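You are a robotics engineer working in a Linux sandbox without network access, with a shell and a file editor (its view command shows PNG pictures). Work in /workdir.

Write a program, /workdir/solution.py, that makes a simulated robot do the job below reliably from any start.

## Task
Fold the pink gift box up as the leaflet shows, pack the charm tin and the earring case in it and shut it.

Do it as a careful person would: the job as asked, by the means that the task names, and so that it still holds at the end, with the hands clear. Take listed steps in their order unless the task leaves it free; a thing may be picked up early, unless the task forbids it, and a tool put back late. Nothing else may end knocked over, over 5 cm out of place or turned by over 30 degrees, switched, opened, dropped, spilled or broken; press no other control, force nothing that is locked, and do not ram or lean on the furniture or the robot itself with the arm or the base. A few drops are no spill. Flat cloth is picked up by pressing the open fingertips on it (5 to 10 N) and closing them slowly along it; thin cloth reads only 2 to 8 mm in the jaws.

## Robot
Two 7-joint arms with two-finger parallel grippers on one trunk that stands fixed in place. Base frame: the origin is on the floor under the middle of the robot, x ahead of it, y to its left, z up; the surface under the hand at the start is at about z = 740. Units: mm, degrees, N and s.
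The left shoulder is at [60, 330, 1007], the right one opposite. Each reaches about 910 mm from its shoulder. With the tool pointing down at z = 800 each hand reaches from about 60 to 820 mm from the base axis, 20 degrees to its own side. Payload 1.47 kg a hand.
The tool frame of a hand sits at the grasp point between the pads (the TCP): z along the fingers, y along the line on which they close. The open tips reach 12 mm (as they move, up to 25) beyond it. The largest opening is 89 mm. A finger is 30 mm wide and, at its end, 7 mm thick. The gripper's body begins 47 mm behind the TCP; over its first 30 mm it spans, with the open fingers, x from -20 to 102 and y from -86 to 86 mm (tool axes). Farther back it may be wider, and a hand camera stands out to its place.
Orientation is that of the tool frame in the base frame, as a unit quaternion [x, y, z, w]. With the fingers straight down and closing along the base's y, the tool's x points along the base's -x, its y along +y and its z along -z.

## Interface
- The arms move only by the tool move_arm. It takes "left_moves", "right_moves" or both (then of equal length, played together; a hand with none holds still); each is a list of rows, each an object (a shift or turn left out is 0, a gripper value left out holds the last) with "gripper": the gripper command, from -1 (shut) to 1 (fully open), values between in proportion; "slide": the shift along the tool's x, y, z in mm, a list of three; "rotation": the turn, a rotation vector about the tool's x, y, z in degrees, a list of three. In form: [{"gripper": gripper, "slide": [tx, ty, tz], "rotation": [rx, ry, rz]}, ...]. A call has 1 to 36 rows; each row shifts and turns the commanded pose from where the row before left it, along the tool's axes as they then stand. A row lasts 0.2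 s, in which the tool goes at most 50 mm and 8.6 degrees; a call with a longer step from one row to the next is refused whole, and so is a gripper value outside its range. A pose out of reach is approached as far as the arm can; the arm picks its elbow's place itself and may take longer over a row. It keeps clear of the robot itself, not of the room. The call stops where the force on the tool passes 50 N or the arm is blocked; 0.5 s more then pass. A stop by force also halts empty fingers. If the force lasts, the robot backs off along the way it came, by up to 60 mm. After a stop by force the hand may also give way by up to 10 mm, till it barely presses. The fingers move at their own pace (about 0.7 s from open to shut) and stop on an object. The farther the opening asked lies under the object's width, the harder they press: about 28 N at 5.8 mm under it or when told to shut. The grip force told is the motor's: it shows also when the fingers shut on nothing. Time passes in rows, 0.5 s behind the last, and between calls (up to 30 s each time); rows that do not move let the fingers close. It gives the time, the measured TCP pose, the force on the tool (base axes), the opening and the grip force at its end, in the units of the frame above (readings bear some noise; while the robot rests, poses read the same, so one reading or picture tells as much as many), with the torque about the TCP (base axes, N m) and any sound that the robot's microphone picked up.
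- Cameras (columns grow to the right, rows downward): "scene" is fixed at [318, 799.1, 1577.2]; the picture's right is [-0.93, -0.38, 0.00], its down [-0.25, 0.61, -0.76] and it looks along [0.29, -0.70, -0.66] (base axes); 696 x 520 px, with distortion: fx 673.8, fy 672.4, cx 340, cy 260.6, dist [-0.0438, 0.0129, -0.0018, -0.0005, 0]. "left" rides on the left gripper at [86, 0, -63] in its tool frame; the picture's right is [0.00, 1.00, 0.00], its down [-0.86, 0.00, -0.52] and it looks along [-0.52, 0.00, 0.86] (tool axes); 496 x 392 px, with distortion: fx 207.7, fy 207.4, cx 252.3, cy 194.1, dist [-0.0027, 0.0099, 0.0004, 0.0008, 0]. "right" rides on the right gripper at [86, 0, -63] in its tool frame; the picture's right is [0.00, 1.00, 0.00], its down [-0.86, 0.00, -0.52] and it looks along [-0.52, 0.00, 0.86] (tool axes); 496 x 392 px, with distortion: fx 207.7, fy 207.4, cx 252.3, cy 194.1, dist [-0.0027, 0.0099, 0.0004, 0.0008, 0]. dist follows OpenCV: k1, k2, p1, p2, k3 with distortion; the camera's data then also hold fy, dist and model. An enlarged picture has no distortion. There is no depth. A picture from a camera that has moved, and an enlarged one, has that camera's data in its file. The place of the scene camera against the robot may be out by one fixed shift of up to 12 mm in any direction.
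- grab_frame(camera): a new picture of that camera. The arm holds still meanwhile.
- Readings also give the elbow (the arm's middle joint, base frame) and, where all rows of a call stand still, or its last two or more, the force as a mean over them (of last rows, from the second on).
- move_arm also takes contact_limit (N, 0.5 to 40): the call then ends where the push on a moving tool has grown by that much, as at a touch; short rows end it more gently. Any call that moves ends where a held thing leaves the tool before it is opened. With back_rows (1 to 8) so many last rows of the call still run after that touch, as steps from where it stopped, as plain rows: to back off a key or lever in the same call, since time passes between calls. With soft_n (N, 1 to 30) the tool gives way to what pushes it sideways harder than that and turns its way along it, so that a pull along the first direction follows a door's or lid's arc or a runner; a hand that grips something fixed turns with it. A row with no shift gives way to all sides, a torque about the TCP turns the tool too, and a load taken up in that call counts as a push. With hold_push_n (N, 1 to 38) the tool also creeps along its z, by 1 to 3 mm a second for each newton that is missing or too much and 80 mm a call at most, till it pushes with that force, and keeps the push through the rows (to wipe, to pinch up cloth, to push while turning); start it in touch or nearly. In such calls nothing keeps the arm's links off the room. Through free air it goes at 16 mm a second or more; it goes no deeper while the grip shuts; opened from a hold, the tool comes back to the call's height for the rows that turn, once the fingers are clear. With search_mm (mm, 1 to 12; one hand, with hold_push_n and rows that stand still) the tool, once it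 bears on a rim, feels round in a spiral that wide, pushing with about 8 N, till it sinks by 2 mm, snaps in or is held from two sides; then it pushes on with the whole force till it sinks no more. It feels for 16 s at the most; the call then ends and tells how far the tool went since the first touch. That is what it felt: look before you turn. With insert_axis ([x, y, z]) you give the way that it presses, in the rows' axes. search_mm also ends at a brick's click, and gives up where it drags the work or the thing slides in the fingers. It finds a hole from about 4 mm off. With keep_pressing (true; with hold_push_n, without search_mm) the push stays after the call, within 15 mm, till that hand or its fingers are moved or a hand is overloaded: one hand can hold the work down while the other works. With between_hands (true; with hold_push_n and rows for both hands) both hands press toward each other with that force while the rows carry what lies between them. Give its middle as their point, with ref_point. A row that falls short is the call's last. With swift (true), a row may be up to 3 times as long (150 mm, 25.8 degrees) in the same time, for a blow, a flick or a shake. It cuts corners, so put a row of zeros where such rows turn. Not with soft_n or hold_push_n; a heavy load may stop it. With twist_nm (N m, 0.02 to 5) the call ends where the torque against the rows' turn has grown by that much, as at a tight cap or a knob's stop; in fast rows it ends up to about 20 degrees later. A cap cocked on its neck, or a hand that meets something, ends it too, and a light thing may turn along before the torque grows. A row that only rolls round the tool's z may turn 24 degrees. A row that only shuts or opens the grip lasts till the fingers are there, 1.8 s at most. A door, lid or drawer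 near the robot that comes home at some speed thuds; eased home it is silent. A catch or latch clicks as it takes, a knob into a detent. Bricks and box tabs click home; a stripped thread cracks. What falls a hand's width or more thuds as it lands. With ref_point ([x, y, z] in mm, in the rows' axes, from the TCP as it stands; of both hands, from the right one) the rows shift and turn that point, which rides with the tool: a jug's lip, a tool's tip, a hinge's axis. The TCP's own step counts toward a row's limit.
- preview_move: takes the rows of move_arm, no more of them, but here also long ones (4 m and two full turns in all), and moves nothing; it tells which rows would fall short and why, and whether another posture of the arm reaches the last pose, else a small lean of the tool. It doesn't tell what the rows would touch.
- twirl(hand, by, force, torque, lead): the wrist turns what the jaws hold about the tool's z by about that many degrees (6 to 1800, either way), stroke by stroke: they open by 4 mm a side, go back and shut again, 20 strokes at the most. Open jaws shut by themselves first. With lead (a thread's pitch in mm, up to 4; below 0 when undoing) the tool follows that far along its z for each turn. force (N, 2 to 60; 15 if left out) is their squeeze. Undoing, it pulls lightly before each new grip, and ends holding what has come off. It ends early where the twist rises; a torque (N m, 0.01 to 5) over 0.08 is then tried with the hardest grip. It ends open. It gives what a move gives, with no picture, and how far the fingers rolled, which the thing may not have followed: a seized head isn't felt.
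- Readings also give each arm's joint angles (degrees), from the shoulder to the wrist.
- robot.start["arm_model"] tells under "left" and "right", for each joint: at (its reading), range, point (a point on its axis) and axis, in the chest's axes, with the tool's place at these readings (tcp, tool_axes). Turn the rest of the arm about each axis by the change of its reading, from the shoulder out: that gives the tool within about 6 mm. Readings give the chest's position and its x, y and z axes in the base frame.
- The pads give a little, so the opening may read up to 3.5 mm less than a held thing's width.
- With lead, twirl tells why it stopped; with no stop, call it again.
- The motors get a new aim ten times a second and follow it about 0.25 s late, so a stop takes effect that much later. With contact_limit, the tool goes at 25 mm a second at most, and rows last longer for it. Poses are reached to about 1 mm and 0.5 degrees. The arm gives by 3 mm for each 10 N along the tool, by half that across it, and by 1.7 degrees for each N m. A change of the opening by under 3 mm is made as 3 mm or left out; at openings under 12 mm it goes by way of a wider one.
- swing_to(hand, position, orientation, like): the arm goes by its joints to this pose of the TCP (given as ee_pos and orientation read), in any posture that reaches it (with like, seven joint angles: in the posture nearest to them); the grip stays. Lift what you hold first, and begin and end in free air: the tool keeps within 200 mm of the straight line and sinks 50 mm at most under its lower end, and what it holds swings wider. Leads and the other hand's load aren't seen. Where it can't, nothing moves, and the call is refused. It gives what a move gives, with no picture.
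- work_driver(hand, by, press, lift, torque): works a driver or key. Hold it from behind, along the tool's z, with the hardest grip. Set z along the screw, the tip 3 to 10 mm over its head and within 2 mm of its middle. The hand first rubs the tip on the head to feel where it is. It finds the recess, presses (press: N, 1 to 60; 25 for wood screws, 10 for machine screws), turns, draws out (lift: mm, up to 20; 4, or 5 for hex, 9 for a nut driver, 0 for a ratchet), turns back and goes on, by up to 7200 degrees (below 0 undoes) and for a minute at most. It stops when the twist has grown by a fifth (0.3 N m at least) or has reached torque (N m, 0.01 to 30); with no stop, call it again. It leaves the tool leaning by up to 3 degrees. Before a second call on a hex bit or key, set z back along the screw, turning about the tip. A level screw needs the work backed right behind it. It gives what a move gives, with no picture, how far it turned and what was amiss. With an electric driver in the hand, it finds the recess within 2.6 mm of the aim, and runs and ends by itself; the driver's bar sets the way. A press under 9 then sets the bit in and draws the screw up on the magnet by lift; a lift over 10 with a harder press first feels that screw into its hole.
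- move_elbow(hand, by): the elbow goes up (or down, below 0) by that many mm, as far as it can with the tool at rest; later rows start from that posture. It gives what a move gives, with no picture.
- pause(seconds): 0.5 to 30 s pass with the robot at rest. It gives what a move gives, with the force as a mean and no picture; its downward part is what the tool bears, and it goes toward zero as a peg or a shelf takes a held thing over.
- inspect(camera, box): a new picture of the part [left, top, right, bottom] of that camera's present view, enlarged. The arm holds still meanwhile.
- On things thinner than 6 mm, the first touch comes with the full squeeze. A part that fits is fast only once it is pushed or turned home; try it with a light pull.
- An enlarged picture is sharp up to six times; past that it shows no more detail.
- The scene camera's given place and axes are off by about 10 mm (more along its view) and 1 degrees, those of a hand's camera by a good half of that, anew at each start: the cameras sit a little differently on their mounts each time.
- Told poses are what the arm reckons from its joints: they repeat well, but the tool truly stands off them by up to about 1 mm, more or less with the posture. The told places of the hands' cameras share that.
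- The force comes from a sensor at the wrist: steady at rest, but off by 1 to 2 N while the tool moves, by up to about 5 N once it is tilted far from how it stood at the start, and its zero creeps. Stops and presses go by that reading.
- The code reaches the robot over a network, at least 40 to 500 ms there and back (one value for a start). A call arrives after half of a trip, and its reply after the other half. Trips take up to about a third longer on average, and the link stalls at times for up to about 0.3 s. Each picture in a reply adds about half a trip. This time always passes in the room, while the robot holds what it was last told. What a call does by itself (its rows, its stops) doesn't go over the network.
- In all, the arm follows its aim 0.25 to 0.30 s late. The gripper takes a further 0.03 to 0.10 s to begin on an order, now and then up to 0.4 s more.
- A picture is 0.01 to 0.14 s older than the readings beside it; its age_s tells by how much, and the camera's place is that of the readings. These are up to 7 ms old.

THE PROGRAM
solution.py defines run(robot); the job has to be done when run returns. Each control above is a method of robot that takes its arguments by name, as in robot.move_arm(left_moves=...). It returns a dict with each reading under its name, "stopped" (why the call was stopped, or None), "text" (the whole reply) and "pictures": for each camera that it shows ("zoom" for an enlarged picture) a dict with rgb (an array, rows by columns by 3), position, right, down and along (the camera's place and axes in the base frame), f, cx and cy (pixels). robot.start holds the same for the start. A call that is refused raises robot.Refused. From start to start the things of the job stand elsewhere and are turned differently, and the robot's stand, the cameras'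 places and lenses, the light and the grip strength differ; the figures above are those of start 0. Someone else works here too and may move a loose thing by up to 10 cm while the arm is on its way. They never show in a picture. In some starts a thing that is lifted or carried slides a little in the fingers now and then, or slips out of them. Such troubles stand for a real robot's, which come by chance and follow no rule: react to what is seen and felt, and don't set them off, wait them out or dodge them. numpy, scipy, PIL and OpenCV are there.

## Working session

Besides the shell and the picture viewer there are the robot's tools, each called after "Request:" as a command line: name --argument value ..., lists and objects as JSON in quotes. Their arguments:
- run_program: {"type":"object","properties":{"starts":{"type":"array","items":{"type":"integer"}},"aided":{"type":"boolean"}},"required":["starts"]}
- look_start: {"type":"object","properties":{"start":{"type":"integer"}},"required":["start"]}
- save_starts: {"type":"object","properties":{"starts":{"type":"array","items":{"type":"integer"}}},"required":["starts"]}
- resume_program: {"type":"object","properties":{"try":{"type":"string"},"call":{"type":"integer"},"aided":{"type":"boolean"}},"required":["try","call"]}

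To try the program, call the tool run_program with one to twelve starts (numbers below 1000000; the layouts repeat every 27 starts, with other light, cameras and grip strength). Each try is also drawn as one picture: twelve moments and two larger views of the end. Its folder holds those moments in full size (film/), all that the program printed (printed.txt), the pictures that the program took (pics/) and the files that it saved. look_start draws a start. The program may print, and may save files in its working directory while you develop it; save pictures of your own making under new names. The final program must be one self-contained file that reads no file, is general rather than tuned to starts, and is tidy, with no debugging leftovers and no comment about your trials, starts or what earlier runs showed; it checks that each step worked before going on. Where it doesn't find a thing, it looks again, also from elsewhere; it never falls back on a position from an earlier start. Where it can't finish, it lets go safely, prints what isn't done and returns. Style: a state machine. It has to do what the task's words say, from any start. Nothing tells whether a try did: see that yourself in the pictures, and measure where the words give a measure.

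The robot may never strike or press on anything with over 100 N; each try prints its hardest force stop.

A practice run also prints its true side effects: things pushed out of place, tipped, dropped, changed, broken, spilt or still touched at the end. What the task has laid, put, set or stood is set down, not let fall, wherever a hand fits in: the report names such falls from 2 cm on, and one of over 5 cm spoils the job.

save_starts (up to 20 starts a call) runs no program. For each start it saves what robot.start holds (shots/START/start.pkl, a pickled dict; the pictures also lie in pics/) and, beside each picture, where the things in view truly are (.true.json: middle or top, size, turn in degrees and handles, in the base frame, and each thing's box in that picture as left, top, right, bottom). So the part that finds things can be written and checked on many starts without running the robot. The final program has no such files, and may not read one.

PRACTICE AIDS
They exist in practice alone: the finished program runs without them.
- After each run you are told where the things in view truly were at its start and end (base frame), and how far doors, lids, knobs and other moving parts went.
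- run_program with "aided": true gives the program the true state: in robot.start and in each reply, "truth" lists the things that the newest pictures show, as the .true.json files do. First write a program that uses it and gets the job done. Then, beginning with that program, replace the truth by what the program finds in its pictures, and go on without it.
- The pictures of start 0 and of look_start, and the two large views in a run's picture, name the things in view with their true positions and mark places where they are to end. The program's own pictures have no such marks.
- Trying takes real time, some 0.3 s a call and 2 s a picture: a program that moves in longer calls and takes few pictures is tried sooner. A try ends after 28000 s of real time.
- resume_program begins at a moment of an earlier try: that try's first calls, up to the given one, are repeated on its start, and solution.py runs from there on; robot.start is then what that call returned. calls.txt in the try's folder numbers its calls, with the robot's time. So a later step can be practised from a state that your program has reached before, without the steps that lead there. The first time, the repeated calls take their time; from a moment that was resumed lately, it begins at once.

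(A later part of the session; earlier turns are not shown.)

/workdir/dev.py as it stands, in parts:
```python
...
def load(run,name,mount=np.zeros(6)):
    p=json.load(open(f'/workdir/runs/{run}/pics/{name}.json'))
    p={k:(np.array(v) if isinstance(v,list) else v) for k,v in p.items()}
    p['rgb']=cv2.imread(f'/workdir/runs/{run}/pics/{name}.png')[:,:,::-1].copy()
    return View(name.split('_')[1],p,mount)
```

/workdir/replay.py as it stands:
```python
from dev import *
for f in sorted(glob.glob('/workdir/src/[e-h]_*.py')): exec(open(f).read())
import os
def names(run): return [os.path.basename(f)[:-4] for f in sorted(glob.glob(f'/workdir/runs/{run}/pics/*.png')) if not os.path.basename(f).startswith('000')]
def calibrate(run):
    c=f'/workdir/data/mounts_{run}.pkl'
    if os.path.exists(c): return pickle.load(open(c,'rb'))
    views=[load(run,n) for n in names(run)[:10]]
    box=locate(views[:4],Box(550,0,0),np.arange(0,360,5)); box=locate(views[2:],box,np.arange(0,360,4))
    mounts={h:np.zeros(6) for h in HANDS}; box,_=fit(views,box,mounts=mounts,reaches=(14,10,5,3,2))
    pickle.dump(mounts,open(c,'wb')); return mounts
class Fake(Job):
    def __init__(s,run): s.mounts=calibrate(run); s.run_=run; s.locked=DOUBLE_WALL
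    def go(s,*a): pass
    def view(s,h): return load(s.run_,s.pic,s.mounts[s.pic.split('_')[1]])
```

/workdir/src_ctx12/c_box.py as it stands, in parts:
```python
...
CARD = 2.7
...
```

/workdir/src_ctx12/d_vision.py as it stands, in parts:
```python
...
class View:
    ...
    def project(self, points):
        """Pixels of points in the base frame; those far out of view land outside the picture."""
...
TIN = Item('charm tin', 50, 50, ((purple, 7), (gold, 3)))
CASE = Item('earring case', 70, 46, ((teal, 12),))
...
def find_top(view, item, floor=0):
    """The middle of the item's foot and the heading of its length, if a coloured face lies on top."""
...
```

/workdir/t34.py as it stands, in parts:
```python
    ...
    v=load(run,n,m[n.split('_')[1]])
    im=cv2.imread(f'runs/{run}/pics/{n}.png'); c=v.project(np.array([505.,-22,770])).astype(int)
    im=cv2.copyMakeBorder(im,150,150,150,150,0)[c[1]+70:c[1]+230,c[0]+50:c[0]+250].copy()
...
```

Request:
run_program --starts '[406,408,409,411,412,414,415,416,418,419,420,422]'

```text
start 406: the program ran to its end; ended at 730 s after 321 calls; force stops 0; side effects: none; picture: runs/079_start406/film.png
truly, at the start (base frame, mm): pink gift box middle [537.0, -32.0, 741.0], turned -117.0 degrees; charm tin middle [664.0, 202.0, 748.0], turned 140.0 degrees; pink gift box inside top [538.0, -33.0, 743.0], turned -117.0 degrees; earring case middle [655.0, -305.0, 748.0], turned -122.0 degrees; pink gift box left front ear middle [502.0, 105.0, 741.0], turned to -0.0 degrees (shut 90.0, open 0.0); pink gift box inner wall middle [403.0, 35.0, 741.0], turned to -0.0 degrees (shut 90.0, open 0.0); pink gift box wall top middle [429.0, 22.0, 741.0], turned to -0.0 degrees (shut 90.0, open 0.0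); pink gift box front wall middle [454.0, 9.0, 741.0], turned to -0.0 degrees (shut 90.0, open 0.0); pink gift box right side middle [489.0, -128.0, 741.0], turned to -0.0 degrees (shut 90.0, open 0.0); pink gift box left side middle [585.0, 64.0, 741.0], turned to -0.0 degrees (shut 90.0, open 0.0); pink gift box right front ear middle [406.0, -86.0, 741.0], turned to -0.0 degrees (shut 90.0, open 0.0); pink gift box right back ear middle [571.0, -169.0, 741.0], turned to 0.0 degrees (shut 90.0, open 0.0); pink gift box left back ear middle [667.0, 22.0, 741.0], turned to 0.0 degrees (shut 90.0, open 0.0); pink gift box right lid wing middle [657.0, -200.0, 741.0], turned to 0.0 degrees (shut 90.0, open 0.0); pink gift box back wall middle [619.0, -74.0, 741.0], turned to -0.0 degrees (shut 90.0, open 0.0); pink gift box lid middle [697.0, -113.0, 741.0], turned to -0.0 degrees (shut 90.0, open 0.0)
truly, at the end (base frame, mm): pink gift box inside top [503.0, -26.0, 743.0], turned 0.0 degrees; pink gift box wall top middle [503.0, -91.0, 793.0], turned to 88.8 degrees (shut 90.0, open 0.0); pink gift box front wall middle [503.0, -94.0, 767.0], turned to 89.4 degrees (shut 90.0, open 0.0); pink gift box inner wall middle [503.0, -87.0, 767.0], turned to 90.4 degrees (shut 90.0, open 0.0); pink gift box lid flap middle [503.0, -83.0, 770.0], turned to 86.7 degrees (shut 90.0, open 0.0); capsule sign middle [690.0, 610.0, 788.0], turned -90.0 degrees; pink gift box back wall middle [503.0, 40.0, 767.0], turned to 87.6 degrees (shut 90.0, open 0.0); pink gift box lid middle [503.0, -20.0, 792.0], turned to 93.1 degrees (shut 90.0, open 0.0); pink gift box left lid wing middle [426.0, -23.0, 773.0], turned to 90.3 degrees (shut 90.0, open 0.0); pink gift box left side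 middle [421.0, -27.0, 767.0], turned to 89.3 degrees (shut 90.0, open 0.0)
truly, parts that move: pink gift box left front ear turns from 90 (shut) to 0 (open) degrees: -0 at the start, -1.7 to 151.8 on the way, 89.6 at the end; pink gift box inner wall turns from 90 (shut) to 0 (open) degrees: -0 at the start, -0 to 111.2 on the way, 90.4 at the end; pink gift box wall top turns from 90 (shut) to 0 (open) degrees: -0 at the start, -0 to 91.1 on the way, 88.8 at the end; pink gift box front wall turns from 90 (shut) to 0 (open) degrees: -0 at the start, -0 to 90.5 on the way, 89.4 at the end; pink gift box right side turns from 90 (shut) to 0 (open) degrees: -0 at the start, -0 to 136.3 on the way, 89.3 at the end; pink gift box left side turns from 90 (shut) to 0 (open) degrees: -0 at the start, -0 to 135.2 on the way, 89.3 at the end; pink gift box right front ear turns from 90 (shut) to 0 (open) degrees: -0 at the start, -3.5 to 151.5 on the way, 89.6 at the end; pink gift box right back ear turns from 90 (shut) to 0 (open) degrees: 0 at the start, -3.5 to 172 on the way, 89.5 at the end

start 408: the program ran to its end; ended at 730 s after 310 calls; force stops 0; side effects: none; picture: runs/079_start408/film.png
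truly, at the start (base frame, mm): pink gift box middle [506.0, 16.0, 741.0], turned -86.0 degrees; charm tin middle [467.0, 224.0, 748.0], turned 131.0 degrees; pink gift box inside top [507.0, 16.0, 743.0], turned -86.0 degrees; earring case middle [488.0, -201.0, 748.0], turned -133.0 degrees; pink gift box left front ear middle [405.0, 116.0, 741.0], turned to -0.0 degrees (shut 90.0, open 0.0); pink gift box left side middle [497.0, 123.0, 741.0], turned to -0.0 degrees (shut 90.0, open 0.0); pink gift box left back ear middle [589.0, 130.0, 741.0], turned to 0.0 degrees (shut 90.0, open 0.0); pink gift box front wall middle [414.0, 9.0, 741.0], turned to -0.0 degrees (shut 90.0, open 0.0); pink gift box wall top middle [385.0, 7.0, 741.0], turned to -0.0 degrees (shut 90.0, open 0.0); pink gift box inner wall middle [356.0, 4.0, 741.0], turned to -0.0 degrees (shut 90.0, open 0.0); pink gift box right front ear middle [422.0, -98.0, 741.0], turned to -0.0 degrees (shut 90.0, open 0.0); pink gift box right side middle [514.0, -91.0, 741.0], turned to -0.0 degrees (shut 90.0, open 0.0); pink gift box back wall middle [598.0, 23.0, 741.0], turned to -0.0 degrees (shut 90.0, open 0.0); pink gift box left lid wing middle [680.0, 126.0, 741.0], turned to 0.0 degrees (shut 90.0, open 0.0); pink gift box right back ear middle [605.0, -83.0, 741.0], turned to 0.0 degrees (shut 90.0, open 0.0); pink gift box lid middle [684.0, 30.0, 741.0], turned to -0.0 degrees (shut 90.0, open 0.0)
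truly, at the end (base frame, mm): pink gift box inside top [505.0, -26.0, 743.0], turned 0.0 degrees; pink gift box wall top middle [505.0, -91.0, 793.0], turned to 89.4 degrees (shut 90.0, open 0.0); pink gift box front wall middle [505.0, -95.0, 767.0], turned to 89.4 degrees (shut 90.0, open 0.0); pink gift box inner wall middle [505.0, -87.0, 767.0], turned to 89.8 degrees (shut 90.0, open 0.0); pink gift box lid flap middle [505.0, -83.0, 770.0], turned to 86.8 degrees (shut 90.0, open 0.0); pink gift box lid middle [505.0, -21.0, 792.0], turned to 92.9 degrees (shut 90.0, open 0.0); pink gift box back wall middle [506.0, 40.0, 767.0], turned to 87.7 degrees (shut 90.0, open 0.0); pink gift box left side middle [424.0, -27.0, 767.0], turned to 89.3 degrees (shut 90.0, open 0.0)
truly, parts that move: pink gift box left front ear turns from 90 (shut) to 0 (open) degrees: -0 at the start, -2.5 to 152.3 on the way, 89.6 at the end; pink gift box left side turns from 90 (shut) to 0 (open) degrees: -0 at the start, -0 to 135.7 on the way, 89.3 at the end; pink gift box left back ear turns from 90 (shut) to 0 (open) degrees: 0 at the start, -2.4 to 172 on the way, 89.4 at the end; pink gift box front wall turns from 90 (shut) to 0 (open) degrees: -0 at the start, -0 to 90.5 on the way, 89.4 at the end; pink gift box wall top turns from 90 (shut) to 0 (open) degrees: -0 at the start, -0 to 91.5 on the way, 89.4 at the end; pink gift box inner wall turns from 90 (shut) to 0 (open) degrees: -0 at the start, -0 to 110.4 on the way, 89.8 at the end; pink gift box right front ear turns from 90 (shut) to 0 (open) degrees: -0 at the start, -2.5 to 150.4 on the way, 89.6 at the end; pink gift box right side turns from 90 (shut) to 0 (open) degrees: -0 at the start, -0 to 135.7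 on the way, 89.3 at the end

start 409: the program ran to its end; ended at 758 s after 325 calls; force stops 0; side effects: none; picture: runs/079_start409/film.png
truly, at the start (base frame, mm): pink gift box middle [585.0, -58.0, 741.0], turned -126.0 degrees; charm tin middle [488.0, 204.0, 748.0], turned 125.0 degrees; pink gift box inside top [586.0, -59.0, 743.0], turned -126.0 degrees; earring case middle [591.0, -318.0, 748.0], turned -138.0 degrees; pink gift box right front ear middle [447.0, -90.0, 741.0], turned to -0.0 degrees (shut 90.0, open 0.0); pink gift box right side middle [522.0, -145.0, 741.0], turned to -0.0 degrees (shut 90.0, open 0.0); pink gift box inner wall middle [464.0, 30.0, 741.0], turned to -0.0 degrees (shut 90.0, open 0.0); pink gift box wall top middle [487.0, 14.0, 741.0], turned to -0.0 degrees (shut 90.0, open 0.0); pink gift box right back ear middle [596.0, -199.0, 741.0], turned to 0.0 degrees (shut 90.0, open 0.0); pink gift box front wall middle [511.0, -4.0, 741.0], turned to -0.0 degrees (shut 90.0, open 0.0); pink gift box left front ear middle [574.0, 83.0, 741.0], turned to -0.0 degrees (shut 90.0, open 0.0); pink gift box back wall middle [660.0, -113.0, 741.0], turned to -0.0 degrees (shut 90.0, open 0.0); pink gift box right lid wing middle [675.0, -243.0, 741.0], turned to 0.0 degrees (shut 90.0, open 0.0); pink gift box left side middle [648.0, 28.0, 741.0], turned to -0.0 degrees (shut 90.0, open 0.0); pink gift box lid middle [730.0, -164.0, 741.0], turned to -0.0 degrees (shut 90.0, open 0.0)
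truly, at the end (base frame, mm): pink gift box inside top [504.0, -24.0, 743.0], turned 0.0 degrees; pink gift box wall top middle [504.0, -89.0, 792.0], turned to 91.2 degrees (shut 90.0, open 0.0); pink gift box front wall middle [504.0, -93.0, 767.0], turned to 89.4 degrees (shut 90.0, open 0.0); pink gift box inner wall middle [504.0, -86.0, 767.0], turned to 88.0 degrees (shut 90.0, open 0.0); pink gift box lid flap middle [504.0, -81.0, 769.0], turned to 86.3 degrees (shut 90.0, open 0.0); pink gift box back wall middle [505.0, 42.0, 767.0], turned to 87.6 degrees (shut 90.0, open 0.0); pink gift box lid middle [504.0, -19.0, 791.0], turned to 93.4 degrees (shut 90.0, open 0.0); pink gift box left side middle [423.0, -25.0, 767.0], turned to 91.0 degrees (shut 90.0, open 0.0); pink gift box left lid wing middle [427.0, -21.0, 772.0], turned to 90.3 degrees (shut 90.0, open 0.0)
truly, parts that move: pink gift box right front ear turns from 90 (shut) to 0 (open) degrees: -0 at the start, -1.4 to 148.5 on the way, 89.6 at the end; pink gift box right side turns from 90 (shut) to 0 (open) degrees: -0 at the start, -0 to 135 on the way, 91 at the end; pink gift box inner wall turns from 90 (shut) to 0 (open) degrees: -0 at the start, -0 to 110.3 on the way, 88 at the end; pink gift box wall top turns from 90 (shut) to 0 (open) degrees: -0 at the start, -0 to 93.8 on the way, 91.2 at the end; pink gift box right back ear turns from 90 (shut) to 0 (open) degrees: 0 at the start, -1.4 to 172 on the way, 89.5 at the end; pink gift box front wall turns from 90 (shut) to 0 (open) degrees: -0 at the start, -0 to 90.5 on the way, 89.4 at the end; pink gift box left front ear turns from 90 (shut) to 0 (open) degrees: -0 at the start, -1 to 151.8 on the way, 89.6 at the end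; pink gift box back wall turns from 90 (shut) to 0 (open) degrees: -0 at the start, -0.7 to 90.5 on the way, 87.6 at the end

start 411: the program ran to its end; ended at 796 s after 319 calls; force stops 0; side effects: none; picture: runs/079_start411/film.png
truly, at the start (base frame, mm): pink gift box middle [555.0, 91.0, 741.0], turned -121.0 degrees; charm tin middle [622.0, 329.0, 748.0], turned 15.0 degrees; pink gift box inside top [557.0, 90.0, 743.0], turned -121.0 degrees; earring case middle [485.0, -234.0, 748.0], turned -120.0 degrees; pink gift box right side middle [500.0, -1.0, 741.0], turned to -0.0 degrees (shut 90.0, open 0.0); pink gift box right back ear middle [579.0, -48.0, 741.0], turned to 0.0 degrees (shut 90.0, open 0.0); pink gift box right front ear middle [421.0, 47.0, 741.0], turned to -0.0 degrees (shut 90.0, open 0.0); pink gift box inner wall middle [427.0, 168.0, 741.0], turned to -0.0 degrees (shut 90.0, open 0.0); pink gift box wall top middle [451.0, 153.0, 741.0], turned to -0.0 degrees (shut 90.0, open 0.0); pink gift box left front ear middle [531.0, 230.0, 741.0], turned to -0.0 degrees (shut 90.0, open 0.0); pink gift box front wall middle [476.0, 138.0, 741.0], turned to -0.0 degrees (shut 90.0, open 0.0); pink gift box right lid wing middle [663.0, -85.0, 741.0], turned to 0.0 degrees (shut 90.0, open 0.0); pink gift box back wall middle [634.0, 44.0, 741.0], turned to -0.0 degrees (shut 90.0, open 0.0); pink gift box left side middle [610.0, 183.0, 741.0], turned to -0.0 degrees (shut 90.0, open 0.0); pink gift box lid middle [709.0, -1.0, 741.0], turned to -0.0 degrees (shut 90.0, open 0.0)
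truly, at the end (base frame, mm): pink gift box inside top [506.0, -23.0, 743.0], turned 0.0 degrees; pink gift box wall top middle [506.0, -89.0, 793.0], turned to 89.7 degrees (shut 90.0, open 0.0); pink gift box front wall middle [506.0, -92.0, 767.0], turned to 89.4 degrees (shut 90.0, open 0.0); pink gift box inner wall middle [506.0, -85.0, 767.0], turned to 89.5 degrees (shut 90.0, open 0.0); pink gift box lid flap middle [506.0, -80.0, 768.0], turned to 85.9 degrees (shut 90.0, open 0.0); pink gift box back wall middle [506.0, 43.0, 767.0], turned to 87.6 degrees (shut 90.0, open 0.0); pink gift box lid middle [506.0, -18.0, 791.0], turned to 93.9 degrees (shut 90.0, open 0.0); pink gift box left side middle [424.0, -25.0, 767.0], turned to 89.5 degrees (shut 90.0, open 0.0)
truly, parts that move: pink gift box right side turns from 90 (shut) to 0 (open) degrees: -0 at the start, -0.1 to 135.2 on the way, 89.5 at the end; pink gift box right back ear turns from 90 (shut) to 0 (open) degrees: 0 at the start, -1.6 to 172 on the way, 89.6 at the end; pink gift box right front ear turns from 90 (shut) to 0 (open) degrees: -0 at the start, -1.6 to 151.8 on the way, 89.6 at the end; pink gift box inner wall turns from 90 (shut) to 0 (open) degrees: -0 at the start, -0 to 110.9 on the way, 89.5 at the end; pink gift box wall top turns from 90 (shut) to 0 (open) degrees: -0 at the start, -0 to 92 on the way, 89.7 at the end; pink gift box left front ear turns from 90 (shut) to 0 (open) degrees: -0 at the start, -2.2 to 155.4 on the way, 89.6 at the end; pink gift box front wall turns from 90 (shut) to 0 (open) degrees: -0 at the start, -0 to 90.5 on the way, 89.4 at the end; pink gift box right lid wing turns from 90 (shut) to 0 (open) degrees: 0 at the start, 0 to 172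 on the way, 90.7 at the end

start 412: the program ran to its end; ended at 792 s after 340 calls; force stops 0; side effects: none; picture: runs/079_start412/film.png
truly, at the start (base frame, mm): pink gift box middle [647.0, -49.0, 741.0], turned 37.0 degrees; charm tin middle [617.0, 275.0, 748.0], turned -156.0 degrees; pink gift box inside top [646.0, -48.0, 743.0], turned 37.0 degrees; earring case middle [487.0, -289.0, 748.0], turned 48.0 degrees; pink gift box left side middle [561.0, -114.0, 741.0], turned to -0.0 degrees (shut 90.0, open 0.0); pink gift box left back ear middle [506.0, -40.0, 741.0], turned to 0.0 degrees (shut 90.0, open 0.0); capsule sign middle [690.0, 710.0, 788.0], turned -90.0 degrees; pink gift box left front ear middle [617.0, -188.0, 741.0], turned to -0.0 degrees (shut 90.0, open 0.0); pink gift box left lid wing middle [461.0, 39.0, 741.0], turned to 0.0 degrees (shut 90.0, open 0.0); sign rest middle [690.0, 710.0, 751.0], turned -90.0 degrees; pink gift box back wall middle [592.0, 24.0, 741.0], turned to -0.0 degrees (shut 90.0, open 0.0); pink gift box front wall middle [703.0, -123.0, 741.0], turned to -0.0 degrees (shut 90.0, open 0.0); pink gift box lid middle [539.0, 94.0, 741.0], turned to -0.0 degrees (shut 90.0, open 0.0); pink gift box wall top middle [720.0, -146.0, 741.0], turned to -0.0 degrees (shut 90.0, open 0.0); pink gift box inner wall middle [737.0, -169.0, 741.0], turned to -0.0 degrees (shut 90.0, open 0.0); pink gift box lid flap middle [490.0, 160.0, 741.0], turned to 0.0 degrees (shut 90.0, open 0.0)
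truly, at the end (base frame, mm): pink gift box inside top [505.0, -25.0, 743.0], turned 0.0 degrees; pink gift box wall top middle [505.0, -90.0, 793.0], turned to 88.8 degrees (shut 90.0, open 0.0); pink gift box front wall middle [505.0, -93.0, 767.0], turned to 89.4 degrees (shut 90.0, open 0.0); pink gift box inner wall middle [505.0, -86.0, 767.0], turned to 90.4 degrees (shut 90.0, open 0.0); pink gift box lid flap middle [505.0, -82.0, 771.0], turned to 86.9 degrees (shut 90.0, open 0.0); pink gift box back wall middle [505.0, 41.0, 767.0], turned to 87.5 degrees (shut 90.0, open 0.0); pink gift box lid middle [505.0, -19.0, 792.0], turned to 92.8 degrees (shut 90.0, open 0.0); pink gift box left lid wing middle [428.0, -22.0, 773.0], turned to 90.3 degrees (shut 90.0, open 0.0); pink gift box left side middle [423.0, -27.0, 767.0], turned to 89.3 degrees (shut 90.0, open 0.0)
truly, parts that move: pink gift box left side turns from 90 (shut) to 0 (open) degrees: -0 at the start, -0.1 to 135.5 on the way, 89.3 at the end; pink gift box left back ear turns from 90 (shut) to 0 (open) degrees: 0 at the start, -2.2 to 172 on the way, 89.6 at the end; pink gift box left front ear turns from 90 (shut) to 0 (open) degrees: -0 at the start, -2.2 to 150.6 on the way, 89.6 at the end; pink gift box left lid wing turns from 90 (shut) to 0 (open) degrees: 0 at the start, 0 to 172 on the way, 90.3 at the end; pink gift box back wall turns from 90 (shut) to 0 (open) degrees: -0 at the start, -0.6 to 90.5 on the way, 87.5 at the end; pink gift box front wall turns from 90 (shut) to 0 (open) degrees: -0 at the start, -0 to 90.5 on the way, 89.4 at the end; pink gift box lid turns from 90 (shut) to 0 (open) degrees: -0 at the start, -0.1 to 92.8 on the way, 92.8 at the end; pink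 gift box wall top turns from 90 (shut) to 0 (open) degrees: -0 at the start, -0 to 91.3 on the way, 88.8 at the end

start 414: the program ran to its end; ended at 843 s after 325 calls; force stops 0; side effects: none; picture: runs/079_start414/film.png
truly, at the start (base frame, mm): pink gift box middle [551.0, 3.0, 741.0], turned 29.0 degrees; charm tin middle [619.0, 283.0, 748.0], turned -97.0 degrees; pink gift box inside top [550.0, 4.0, 743.0], turned 29.0 degrees; earring case middle [666.0, -266.0, 748.0], turned 0.0 degrees; pink gift box right lid wing middle [547.0, 209.0, 741.0], turned to 0.0 degrees (shut 90.0, open 0.0); pink gift box right back ear middle [600.0, 135.0, 741.0], turned to 0.0 degrees (shut 90.0, open 0.0); pink gift box lid middle [464.0, 159.0, 741.0], turned to -0.0 degrees (shut 90.0, open 0.0); pink gift box lid flap middle [424.0, 231.0, 741.0], turned to 0.0 degrees (shut 90.0, open 0.0); pink gift box back wall middle [506.0, 83.0, 741.0], turned to -0.0 degrees (shut 90.0, open 0.0); pink gift box right side middle [645.0, 55.0, 741.0], turned to -0.0 degrees (shut 90.0, open 0.0); pink gift box left lid wing middle [379.0, 115.0, 741.0], turned to 0.0 degrees (shut 90.0, open 0.0); pink gift box left back ear middle [413.0, 31.0, 741.0], turned to 0.0 degrees (shut 90.0, open 0.0); pink gift box right front ear middle [690.0, -26.0, 741.0], turned to -0.0 degrees (shut 90.0, open 0.0); pink gift box left side middle [458.0, -49.0, 741.0], turned to -0.0 degrees (shut 90.0, open 0.0); pink gift box front wall middle [596.0, -78.0, 741.0], turned to -0.0 degrees (shut 90.0, open 0.0); pink gift box wall top middle [610.0, -103.0, 741.0], turned to -0.0 degrees (shut 90.0, open 0.0)
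truly, at the end (base frame, mm): pink gift box middle [506.0, -28.0, 741.0], turned 0.0 degrees; pink gift box inside top [506.0, -27.0, 743.0], turned 0.0 degrees; pink gift box wall top middle [506.0, -92.0, 792.0], turned to 91.8 degrees (shut 90.0, open 0.0); pink gift box front wall middle [507.0, -95.0, 767.0], turned to 89.4 degrees (shut 90.0, open 0.0); pink gift box inner wall middle [506.0, -88.0, 767.0], turned to 87.4 degrees (shut 90.0, open 0.0); pink gift box lid flap middle [506.0, -84.0, 769.0], turned to 86.1 degrees (shut 90.0, open 0.0); capsule sign middle [640.0, 660.0, 788.0], turned -90.0 degrees; pink gift box back wall middle [506.0, 39.0, 767.0], turned to 87.6 degrees (shut 90.0, open 0.0); pink gift box lid middle [506.0, -21.0, 791.0], turned to 93.6 degrees (shut 90.0, open 0.0); pink gift box left side middle [425.0, -29.0, 767.0], turned to 89.4 degrees (shut 90.0, open 0.0); pink gift box left lid wing middle [430.0, -24.0, 772.0], turned to 91.9 degrees (shut 90.0, open 0.0)
truly, parts that move: pink gift box right lid wing turns from 90 (shut) to 0 (open) degrees: 0 at the start, 0 to 172 on the way, 90.9 at the end; pink gift box right back ear turns from 90 (shut) to 0 (open) degrees: 0 at the start, -2.9 to 172 on the way, 89.4 at the end; pink gift box lid turns from 90 (shut) to 0 (open) degrees: -0 at the start, -0.2 to 93.6 on the way, 93.6 at the end; pink gift box lid flap turns from 90 (shut) to 0 (open) degrees: 0 at the start, 0 to 123.2 on the way, 86.1 at the end; pink gift box back wall turns from 90 (shut) to 0 (open) degrees: -0 at the start, -1 to 90.5 on the way, 87.6 at the end; pink gift box right side turns from 90 (shut) to 0 (open) degrees: -0 at the start, -0.1 to 135.9 on the way, 89.4 at the end; pink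 gift box left lid wing turns from 90 (shut) to 0 (open) degrees: 0 at the start, 0 to 172 on the way, 91.9 at the end; pink gift box left back ear turns from 90 (shut) to 0 (open) degrees: 0 at the start, -2.6 to 172 on the way, 89.4 at the end

start 415: the program ran to its end; ended at 687 s after 312 calls; force stops 0; side effects: none; picture: runs/079_start415/film.png
truly, at the start (base frame, mm): pink gift box middle [503.0, 11.0, 741.0], turned -97.0 degrees; charm tin middle [488.0, 207.0, 748.0], turned 98.0 degrees; pink gift box inside top [505.0, 11.0, 743.0], turned -97.0 degrees; earring case middle [537.0, -240.0, 748.0], turned 128.0 degrees; pink gift box left front ear middle [425.0, 129.0, 741.0], turned to -0.0 degrees (shut 90.0, open 0.0); pink gift box right front ear middle [398.0, -83.0, 741.0], turned to -0.0 degrees (shut 90.0, open 0.0); pink gift box right side middle [489.0, -95.0, 741.0], turned to -0.0 degrees (shut 90.0, open 0.0); pink gift box left side middle [517.0, 117.0, 741.0], turned to -0.0 degrees (shut 90.0, open 0.0); pink gift box wall top middle [383.0, 27.0, 741.0], turned to -0.0 degrees (shut 90.0, open 0.0); pink gift box front wall middle [411.0, 23.0, 741.0], turned to -0.0 degrees (shut 90.0, open 0.0); pink gift box inner wall middle [355.0, 30.0, 741.0], turned to -0.0 degrees (shut 90.0, open 0.0); pink gift box right back ear middle [580.0, -107.0, 741.0], turned to 0.0 degrees (shut 90.0, open 0.0); pink gift box left back ear middle [608.0, 105.0, 741.0], turned to 0.0 degrees (shut 90.0, open 0.0); pink gift box back wall middle [595.0, -1.0, 741.0], turned to -0.0 degrees (shut 90.0, open 0.0); pink gift box right lid wing middle [671.0, -108.0, 741.0], turned to 0.0 degrees (shut 90.0, open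 0.0); pink gift box left lid wing middle [696.0, 83.0, 741.0], turned to 0.0 degrees (shut 90.0, open 0.0)
truly, at the end (base frame, mm): pink gift box inside top [502.0, -26.0, 743.0], turned 0.0 degrees; pink gift box wall top middle [502.0, -91.0, 792.0], turned to 90.7 degrees (shut 90.0, open 0.0); pink gift box front wall middle [502.0, -95.0, 767.0], turned to 89.4 degrees (shut 90.0, open 0.0); pink gift box inner wall middle [502.0, -87.0, 767.0], turned to 88.5 degrees (shut 90.0, open 0.0); pink gift box lid flap middle [502.0, -83.0, 771.0], turned to 86.8 degrees (shut 90.0, open 0.0); pink gift box back wall middle [502.0, 40.0, 767.0], turned to 87.5 degrees (shut 90.0, open 0.0); pink gift box lid middle [502.0, -21.0, 792.0], turned to 92.8 degrees (shut 90.0, open 0.0); pink gift box left lid wing middle [426.0, -23.0, 773.0], turned to 90.4 degrees (shut 90.0, open 0.0); pink gift box left side middle [421.0, -28.0, 767.0], turned to 89.3 degrees (shut 90.0, open 0.0)
truly, parts that move: pink gift box left front ear turns from 90 (shut) to 0 (open) degrees: -0 at the start, -2.6 to 151.6 on the way, 89.6 at the end; pink gift box right front ear turns from 90 (shut) to 0 (open) degrees: -0 at the start, -2.5 to 152.6 on the way, 89.6 at the end; pink gift box right side turns from 90 (shut) to 0 (open) degrees: -0 at the start, -0 to 135.8 on the way, 89.3 at the end; pink gift box left side turns from 90 (shut) to 0 (open) degrees: -0 at the start, -0 to 135.8 on the way, 89.3 at the end; pink gift box wall top turns from 90 (shut) to 0 (open) degrees: -0 at the start, -0 to 97.6 on the way, 90.7 at the end; pink gift box front wall turns from 90 (shut) to 0 (open) degrees: -0 at the start, -0 to 90.5 on the way, 89.4 at the end; pink gift box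 inner wall turns from 90 (shut) to 0 (open) degrees: -0 at the start, -0 to 109.5 on the way, 88.5 at the end; pink gift box right back ear turns from 90 (shut) to 0 (open) degrees: 0 at the start, -2.5 to 172 on the way, 89.4 at the end

start 416: the program ran to its end; ended at 705 s after 313 calls; force stops 0; side effects: none; picture: runs/079_start416/film.png
truly, at the start (base frame, mm): pink gift box middle [554.0, 40.0, 741.0], turned -73.0 degrees; charm tin middle [560.0, 310.0, 748.0], turned 20.0 degrees; pink gift box inside top [556.0, 41.0, 743.0], turned -73.0 degrees; earring case middle [579.0, -214.0, 748.0], turned -45.0 degrees; pink gift box left front ear middle [434.0, 115.0, 741.0], turned to -0.0 degrees (shut 90.0, open 0.0); pink gift box inner wall middle [411.0, -4.0, 741.0], turned to -0.0 degrees (shut 90.0, open 0.0); pink gift box left side middle [523.0, 143.0, 741.0], turned to -0.0 degrees (shut 90.0, open 0.0); pink gift box wall top middle [439.0, 5.0, 741.0], turned to -0.0 degrees (shut 90.0, open 0.0); pink gift box right front ear middle [497.0, -89.0, 741.0], turned to -0.0 degrees (shut 90.0, open 0.0); pink gift box front wall middle [466.0, 13.0, 741.0], turned to -0.0 degrees (shut 90.0, open 0.0); pink gift box left back ear middle [611.0, 170.0, 741.0], turned to 0.0 degrees (shut 90.0, open 0.0); pink gift box right side middle [586.0, -62.0, 741.0], turned to -0.0 degrees (shut 90.0, open 0.0); pink gift box back wall middle [643.0, 68.0, 741.0], turned to -0.0 degrees (shut 90.0, open 0.0); pink gift box left lid wing middle [700.0, 186.0, 741.0], turned to 0.0 degrees (shut 90.0, open 0.0); pink gift box right back ear middle [674.0, -35.0, 741.0], turned to 0.0 degrees (shut 90.0, open 0.0)
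truly, at the end (base frame, mm): pink gift box inside top [505.0, -23.0, 743.0], turned 0.0 degrees; pink gift box wall top middle [505.0, -89.0, 792.0], turned to 90.9 degrees (shut 90.0, open 0.0); pink gift box front wall middle [505.0, -92.0, 767.0], turned to 89.4 degrees (shut 90.0, open 0.0); pink gift box inner wall middle [505.0, -85.0, 767.0], turned to 88.3 degrees (shut 90.0, open 0.0); pink gift box lid flap middle [505.0, -80.0, 770.0], turned to 86.4 degrees (shut 90.0, open 0.0); pink gift box back wall middle [505.0, 43.0, 767.0], turned to 87.6 degrees (shut 90.0, open 0.0); pink gift box lid middle [505.0, -18.0, 791.0], turned to 93.3 degrees (shut 90.0, open 0.0); pink gift box left side middle [424.0, -25.0, 767.0], turned to 90.7 degrees (shut 90.0, open 0.0); pink gift box left lid wing middle [428.0, -20.0, 772.0], turned to 89.6 degrees (shut 90.0, open 0.0)
truly, parts that move: pink gift box left front ear turns from 90 (shut) to 0 (open) degrees: -0 at the start, -1 to 152 on the way, 89.6 at the end; pink gift box inner wall turns from 90 (shut) to 0 (open) degrees: -0 at the start, -0 to 110.9 on the way, 88.3 at the end; pink gift box left side turns from 90 (shut) to 0 (open) degrees: -0 at the start, -0 to 134.7 on the way, 90.7 at the end; pink gift box wall top turns from 90 (shut) to 0 (open) degrees: -0 at the start, -0 to 93.6 on the way, 90.9 at the end; pink gift box right front ear turns from 90 (shut) to 0 (open) degrees: -0 at the start, -1.3 to 153.4 on the way, 89.6 at the end; pink gift box front wall turns from 90 (shut) to 0 (open) degrees: -0 at the start, -0 to 90.5 on the way, 89.4 at the end; pink gift box left back ear turns from 90 (shut) to 0 (open) degrees: 0 at the start, -1 to 172 on the way, 89.5 at the end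; pink gift box right side turns from 90 (shut) to 0 (open) degrees: -0 at the start, -0.1 to 134.9 on the way, 90.7 at the end

start 418: the program ran to its end; ended at 697 s after 295 calls; force stops 0; side effects: none; picture: runs/079_start418/film.png
truly, at the start (base frame, mm): pink gift box middle [460.0, -52.0, 741.0], turned -76.0 degrees; charm tin middle [513.0, 204.0, 748.0], turned -74.0 degrees; pink gift box inside top [461.0, -51.0, 743.0], turned -76.0 degrees; earring case middle [527.0, -331.0, 748.0], turned 77.0 degrees; pink gift box left side middle [435.0, 52.0, 741.0], turned to -0.0 degrees (shut 90.0, open 0.0); pink gift box left back ear middle [524.0, 74.0, 741.0], turned to 0.0 degrees (shut 90.0, open 0.0); pink gift box left front ear middle [345.0, 31.0, 741.0], turned to -0.0 degrees (shut 90.0, open 0.0); pink gift box right side middle [485.0, -156.0, 741.0], turned to -0.0 degrees (shut 90.0, open 0.0); pink gift box right back ear middle [574.0, -134.0, 741.0], turned to 0.0 degrees (shut 90.0, open 0.0); pink gift box left lid wing middle [614.0, 84.0, 741.0], turned to 0.0 degrees (shut 90.0, open 0.0); pink gift box right front ear middle [395.0, -178.0, 741.0], turned to -0.0 degrees (shut 90.0, open 0.0); pink gift box back wall middle [549.0, -30.0, 741.0], turned to -0.0 degrees (shut 90.0, open 0.0); pink gift box right lid wing middle [659.0, -103.0, 741.0], turned to 0.0 degrees (shut 90.0, open 0.0); pink gift box front wall middle [370.0, -73.0, 741.0], turned to -0.0 degrees (shut 90.0, open 0.0); pink gift box wall top middle [342.0, -80.0, 741.0], turned to -0.0 degrees (shut 90.0, open 0.0); pink gift box lid middle [634.0, -10.0, 741.0], turned to -0.0 degrees (shut 90.0, open 0.0)
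truly, at the end (base frame, mm): pink gift box inside top [506.0, -24.0, 743.0], turned 0.0 degrees; pink gift box wall top middle [506.0, -90.0, 792.0], turned to 90.7 degrees (shut 90.0, open 0.0); capsule sign middle [640.0, 610.0, 788.0], turned -90.0 degrees; pink gift box front wall middle [506.0, -93.0, 767.0], turned to 89.4 degrees (shut 90.0, open 0.0); pink gift box inner wall middle [506.0, -86.0, 767.0], turned to 88.5 degrees (shut 90.0, open 0.0); pink gift box lid flap middle [506.0, -81.0, 770.0], turned to 86.7 degrees (shut 90.0, open 0.0); pink gift box back wall middle [506.0, 42.0, 767.0], turned to 87.5 degrees (shut 90.0, open 0.0); pink gift box lid middle [506.0, -19.0, 792.0], turned to 93.0 degrees (shut 90.0, open 0.0); pink gift box left lid wing middle [429.0, -22.0, 773.0], turned to 89.0 degrees (shut 90.0, open 0.0); pink gift box left side middle [424.0, -26.0, 767.0], turned to 89.3 degrees (shut 90.0, open 0.0)
truly, parts that move: pink gift box left side turns from 90 (shut) to 0 (open) degrees: -0 at the start, -0.1 to 135.1 on the way, 89.3 at the end; pink gift box left back ear turns from 90 (shut) to 0 (open) degrees: 0 at the start, -1.6 to 171.2 on the way, 89.5 at the end; pink gift box left front ear turns from 90 (shut) to 0 (open) degrees: -0 at the start, -1.6 to 151.1 on the way, 89.6 at the end; pink gift box right side turns from 90 (shut) to 0 (open) degrees: -0 at the start, -0 to 135.2 on the way, 89.3 at the end; pink gift box right back ear turns from 90 (shut) to 0 (open) degrees: 0 at the start, -1.6 to 172 on the way, 89.5 at the end; pink gift box left lid wing turns from 90 (shut) to 0 (open) degrees: 0 at the start, 0 to 172 on the way, 89 at the end; pink gift box right front ear turns from 90 (shut)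 to 0 (open) degrees: -0 at the start, -1.6 to 153.5 on the way, 89.6 at the end; pink gift box back wall turns from 90 (shut) to 0 (open) degrees: -0 at the start, -0.7 to 90.5 on the way, 87.5 at the end

start 419: the program ran to its end; ended at 755 s after 309 calls; force stops 0; side effects: none; picture: runs/079_start419/film.png
truly, at the start (base frame, mm): pink gift box middle [548.0, 218.0, 741.0], turned -151.0 degrees; charm tin middle [729.0, 436.0, 748.0], turned -84.0 degrees; pink gift box inside top [549.0, 216.0, 743.0], turned -151.0 degrees; earring case middle [643.0, -162.0, 748.0], turned 108.0 degrees; pink gift box right lid wing middle [554.0, 12.0, 741.0], turned to 0.0 degrees (shut 90.0, open 0.0); pink gift box right back ear middle [500.0, 86.0, 741.0], turned to 0.0 degrees (shut 90.0, open 0.0); pink gift box inner wall middle [475.0, 349.0, 741.0], turned to -0.0 degrees (shut 90.0, open 0.0); pink gift box wall top middle [489.0, 324.0, 741.0], turned to -0.0 degrees (shut 90.0, open 0.0); pink gift box front wall middle [503.0, 298.0, 741.0], turned to -0.0 degrees (shut 90.0, open 0.0); pink gift box right side middle [455.0, 166.0, 741.0], turned to -0.0 degrees (shut 90.0, open 0.0); pink gift box right front ear middle [410.0, 246.0, 741.0], turned to -0.0 degrees (shut 90.0, open 0.0); pink gift box lid middle [636.0, 61.0, 741.0], turned to -0.0 degrees (shut 90.0, open 0.0); pink gift box back wall middle [593.0, 137.0, 741.0], turned to -0.0 degrees (shut 90.0, open 0.0); pink gift box left front ear middle [597.0, 351.0, 741.0], turned to -0.0 degrees (shut 90.0, open 0.0); pink gift box lid flap middle [676.0, -10.0, 741.0], turned to 0.0 degrees (shut 90.0, open 0.0); pink gift box left side middle [642.0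, 270.0, 741.0], turned to -0.0 degrees (shut 90.0, open 0.0)
truly, at the end (base frame, mm): pink gift box inside top [504.0, -25.0, 743.0], turned 0.0 degrees; pink gift box wall top middle [504.0, -91.0, 793.0], turned to 89.3 degrees (shut 90.0, open 0.0); pink gift box front wall middle [504.0, -94.0, 767.0], turned to 89.4 degrees (shut 90.0, open 0.0); pink gift box inner wall middle [504.0, -87.0, 767.0], turned to 89.9 degrees (shut 90.0, open 0.0); pink gift box lid flap middle [504.0, -82.0, 770.0], turned to 86.5 degrees (shut 90.0, open 0.0); pink gift box back wall middle [504.0, 41.0, 767.0], turned to 87.6 degrees (shut 90.0, open 0.0); pink gift box lid middle [504.0, -20.0, 792.0], turned to 93.2 degrees (shut 90.0, open 0.0); pink gift box left side middle [422.0, -27.0, 767.0], turned to 89.4 degrees (shut 90.0, open 0.0)
truly, parts that move: pink gift box right lid wing turns from 90 (shut) to 0 (open) degrees: 0 at the start, 0 to 172 on the way, 90.7 at the end; pink gift box right back ear turns from 90 (shut) to 0 (open) degrees: 0 at the start, -2.2 to 172 on the way, 89.5 at the end; pink gift box inner wall turns from 90 (shut) to 0 (open) degrees: -0 at the start, -0 to 110.8 on the way, 89.9 at the end; pink gift box wall top turns from 90 (shut) to 0 (open) degrees: -0 at the start, -0 to 91.2 on the way, 89.3 at the end; pink gift box front wall turns from 90 (shut) to 0 (open) degrees: -0 at the start, -0 to 90.5 on the way, 89.4 at the end; pink gift box right side turns from 90 (shut) to 0 (open) degrees: -0 at the start, -0.1 to 135.6 on the way, 89.4 at the end; pink gift box right front ear turns from 90 (shut) to 0 (open) degrees: -0 at the start, -2.3 to 152.5 on the way, 89.6 at the end; pink gift box lid turns from 90 (shut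) to 0 (open) degrees: -0 at the start, -0.1 to 93.2 on the way, 93.2 at the end

start 420: the program ran to its end; ended at 729 s after 318 calls; force stops 0; side effects: none; picture: runs/079_start420/film.png
truly, at the start (base frame, mm): pink gift box middle [503.0, 45.0, 741.0], turned -117.0 degrees; charm tin middle [514.0, 266.0, 748.0], turned -28.0 degrees; pink gift box inside top [505.0, 45.0, 743.0], turned -117.0 degrees; earring case middle [449.0, -184.0, 748.0], turned -95.0 degrees; pink gift box left front ear middle [469.0, 183.0, 741.0], turned to -0.0 degrees (shut 90.0, open 0.0); pink gift box left side middle [552.0, 141.0, 741.0], turned to -0.0 degrees (shut 90.0, open 0.0); pink gift box wall top middle [395.0, 100.0, 741.0], turned to -0.0 degrees (shut 90.0, open 0.0); pink gift box front wall middle [421.0, 87.0, 741.0], turned to -0.0 degrees (shut 90.0, open 0.0); pink gift box inner wall middle [370.0, 113.0, 741.0], turned to -0.0 degrees (shut 90.0, open 0.0); pink gift box left back ear middle [634.0, 100.0, 741.0], turned to 0.0 degrees (shut 90.0, open 0.0); pink gift box right side middle [455.0, -50.0, 741.0], turned to -0.0 degrees (shut 90.0, open 0.0); pink gift box right front ear middle [373.0, -8.0, 741.0], turned to -0.0 degrees (shut 90.0, open 0.0); pink gift box right back ear middle [537.0, -91.0, 741.0], turned to 0.0 degrees (shut 90.0, open 0.0); pink gift box back wall middle [586.0, 4.0, 741.0], turned to -0.0 degrees (shut 90.0, open 0.0); pink gift box left lid wing middle [709.0, 49.0, 741.0], turned to 0.0 degrees (shut 90.0, open 0.0); pink gift box right lid wing middle [623.0, -122.0, 741.0], turned to 0.0 degrees (shut 90.0, open 0.0)
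truly, at the end (base frame, mm): pink gift box inside top [504.0, -24.0, 743.0], turned 0.0 degrees; pink gift box wall top middle [504.0, -89.0, 793.0], turned to 90.1 degrees (shut 90.0, open 0.0); pink gift box front wall middle [504.0, -92.0, 767.0], turned to 89.4 degrees (shut 90.0, open 0.0); pink gift box inner wall middle [504.0, -85.0, 767.0], turned to 89.1 degrees (shut 90.0, open 0.0); pink gift box lid flap middle [504.0, -80.0, 770.0], turned to 86.6 degrees (shut 90.0, open 0.0); pink gift box back wall middle [504.0, 42.0, 767.0], turned to 87.6 degrees (shut 90.0, open 0.0); pink gift box lid middle [504.0, -18.0, 792.0], turned to 93.1 degrees (shut 90.0, open 0.0); pink gift box left side middle [422.0, -25.0, 767.0], turned to 89.4 degrees (shut 90.0, open 0.0); pink gift box left lid wing middle [427.0, -21.0, 773.0], turned to 90.1 degrees (shut 90.0, open 0.0)
truly, parts that move: pink gift box left front ear turns from 90 (shut) to 0 (open) degrees: -0 at the start, -2.6 to 151.4 on the way, 89.6 at the end; pink gift box left side turns from 90 (shut) to 0 (open) degrees: -0 at the start, -0 to 135.8 on the way, 89.4 at the end; pink gift box wall top turns from 90 (shut) to 0 (open) degrees: -0 at the start, -0 to 93.1 on the way, 90.1 at the end; pink gift box front wall turns from 90 (shut) to 0 (open) degrees: -0 at the start, -0 to 90.5 on the way, 89.4 at the end; pink gift box inner wall turns from 90 (shut) to 0 (open) degrees: -0 at the start, -0 to 109.7 on the way, 89.1 at the end; pink gift box left back ear turns from 90 (shut) to 0 (open) degrees: 0 at the start, -2.6 to 172 on the way, 89.5 at the end; pink gift box right side turns from 90 (shut) to 0 (open) degrees: -0 at the start, -0.1 to 135.9 on the way, 89.4 at the end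; pink gift box right front ear turns from 90 (shut) to 0 (open) degrees: -0 at the start, -2.8 to 150.2 on the way, 89.6 at the end

start 422: the program ran to its end; ended at 899 s after 356 calls; force stops 0; side effects: none; picture: runs/079_start422/film.png
truly, at the start (base frame, mm): pink gift box middle [583.0, -24.0, 741.0], turned 101.0 degrees; charm tin middle [611.0, 208.0, 748.0], turned 85.0 degrees; pink gift box inside top [581.0, -24.0, 743.0], turned 101.0 degrees; earring case middle [658.0, -305.0, 748.0], turned -153.0 degrees; pink gift box left lid wing middle [421.0, -152.0, 741.0], turned to 0.0 degrees (shut 90.0, open 0.0); pink gift box left back ear middle [512.0, -146.0, 741.0], turned to 0.0 degrees (shut 90.0, open 0.0); capsule sign middle [690.0, 610.0, 788.0], turned -90.0 degrees; pink gift box lid middle [406.0, -57.0, 741.0], turned to -0.0 degrees (shut 90.0, open 0.0); pink gift box lid flap middle [325.0, -72.0, 741.0], turned to -0.0 degrees (shut 90.0, open 0.0); sign rest middle [690.0, 610.0, 751.0], turned -90.0 degrees; pink gift box back wall middle [492.0, -41.0, 741.0], turned to -0.0 degrees (shut 90.0, open 0.0); pink gift box left side middle [602.0, -129.0, 741.0], turned to -0.0 degrees (shut 90.0, open 0.0); pink gift box right lid wing middle [386.0, 37.0, 741.0], turned to 0.0 degrees (shut 90.0, open 0.0); pink gift box right back ear middle [473.0, 64.0, 741.0], turned to 0.0 degrees (shut 90.0, open 0.0); pink gift box left front ear middle [693.0, -112.0, 741.0], turned to -0.0 degrees (shut 90.0, open 0.0); pink gift box right side middle [563.0, 81.0, 741.0], turned to -0.0 degrees (shut 90.0, open 0.0)
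truly, at the end (base frame, mm): pink gift box inside top [501.0, -26.0, 743.0], turned 0.0 degrees; pink gift box wall top middle [501.0, -91.0, 793.0], turned to 89.9 degrees (shut 90.0, open 0.0); pink gift box front wall middle [501.0, -94.0, 767.0], turned to 89.4 degrees (shut 90.0, open 0.0); pink gift box inner wall middle [501.0, -87.0, 767.0], turned to 89.3 degrees (shut 90.0, open 0.0); pink gift box lid flap middle [501.0, -83.0, 771.0], turned to 87.0 degrees (shut 90.0, open 0.0); pink gift box back wall middle [500.0, 40.0, 767.0], turned to 87.5 degrees (shut 90.0, open 0.0); pink gift box lid middle [501.0, -20.0, 792.0], turned to 92.7 degrees (shut 90.0, open 0.0); pink gift box left side middle [419.0, -28.0, 767.0], turned to 89.3 degrees (shut 90.0, open 0.0)
truly, parts that move: pink gift box left lid wing turns from 90 (shut) to 0 (open) degrees: 0 at the start, 0 to 172 on the way, 90.8 at the end; pink gift box left back ear turns from 90 (shut) to 0 (open) degrees: 0 at the start, -2.3 to 172 on the way, 89.5 at the end; pink gift box lid turns from 90 (shut) to 0 (open) degrees: -0 at the start, -0.1 to 92.7 on the way, 92.7 at the end; pink gift box lid flap turns from 90 (shut) to 0 (open) degrees: -0 at the start, -0 to 121.4 on the way, 87 at the end; pink gift box back wall turns from 90 (shut) to 0 (open) degrees: -0 at the start, -0.7 to 90.5 on the way, 87.5 at the end; pink gift box left side turns from 90 (shut) to 0 (open) degrees: -0 at the start, -0 to 135.6 on the way, 89.3 at the end; pink gift box right lid wing turns from 90 (shut) to 0 (open) degrees: 0 at the start, 0 to 172 on the way, 91 at the end; pink gift box right back ear turns from 90 (shut) to 0 (open) degrees: 0 at the start, -2.5 to 172 on the way, 89.5 at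 the end
```

```bash
cd /workdir && sed -n '242,250p' runs/078_start321/calls.txt; cat > t35.py <<'E'
from replay import *
import cv2,sys
tiles=[];ends=[]
def crop(run,n,v,s):
    im=cv2.imread(f'runs/{run}/pics/{n}.png'); c=v.project(np.array([505.,-22,765])).astype(int)
    im=cv2.copyMakeBorder(im,150,150,150,150,0)[c[1]+70:c[1]+230,c[0]+50:c[0]+250].copy()
    cv2.putText(im,s,(4,16),0,0.6,(0,0,255),2); return im
for d in sorted(glob.glob(f'runs/{sys.argv[1]}_start*')):
    run=os.path.basename(d); m=calibrate(run); n=names(run)[-1]
    ends.append(crop(run,n,load(run,n,m[n.split('_')[1]]),run[-3:]))
    for n in names(run)[::-1]:
        v=load(run,n,m[n.split('_')[1]])
        if find_top(v,TIN,CARD) and find_top(v,CASE,CARD): break
    tiles.append(crop(run,n,v,run[-3:]))
cv2.imwrite(f'my/c12_{sys.argv[1]}.png',np.vstack([np.hstack(t[i:i+6]) for i in range(0,len(tiles),6) for t in (tiles,ends)]))
E
python t35.py 079
```

```text
242 562.3 s grab_frame
243 563.4 s move_arm
244 565.3 s move_arm
245 567.1 s move_arm
246 569.1 s move_arm
247 571.4 s move_arm
248 573.2 s swing_to
249 576.0 s move_arm
250 576.1 s grab_frame
```

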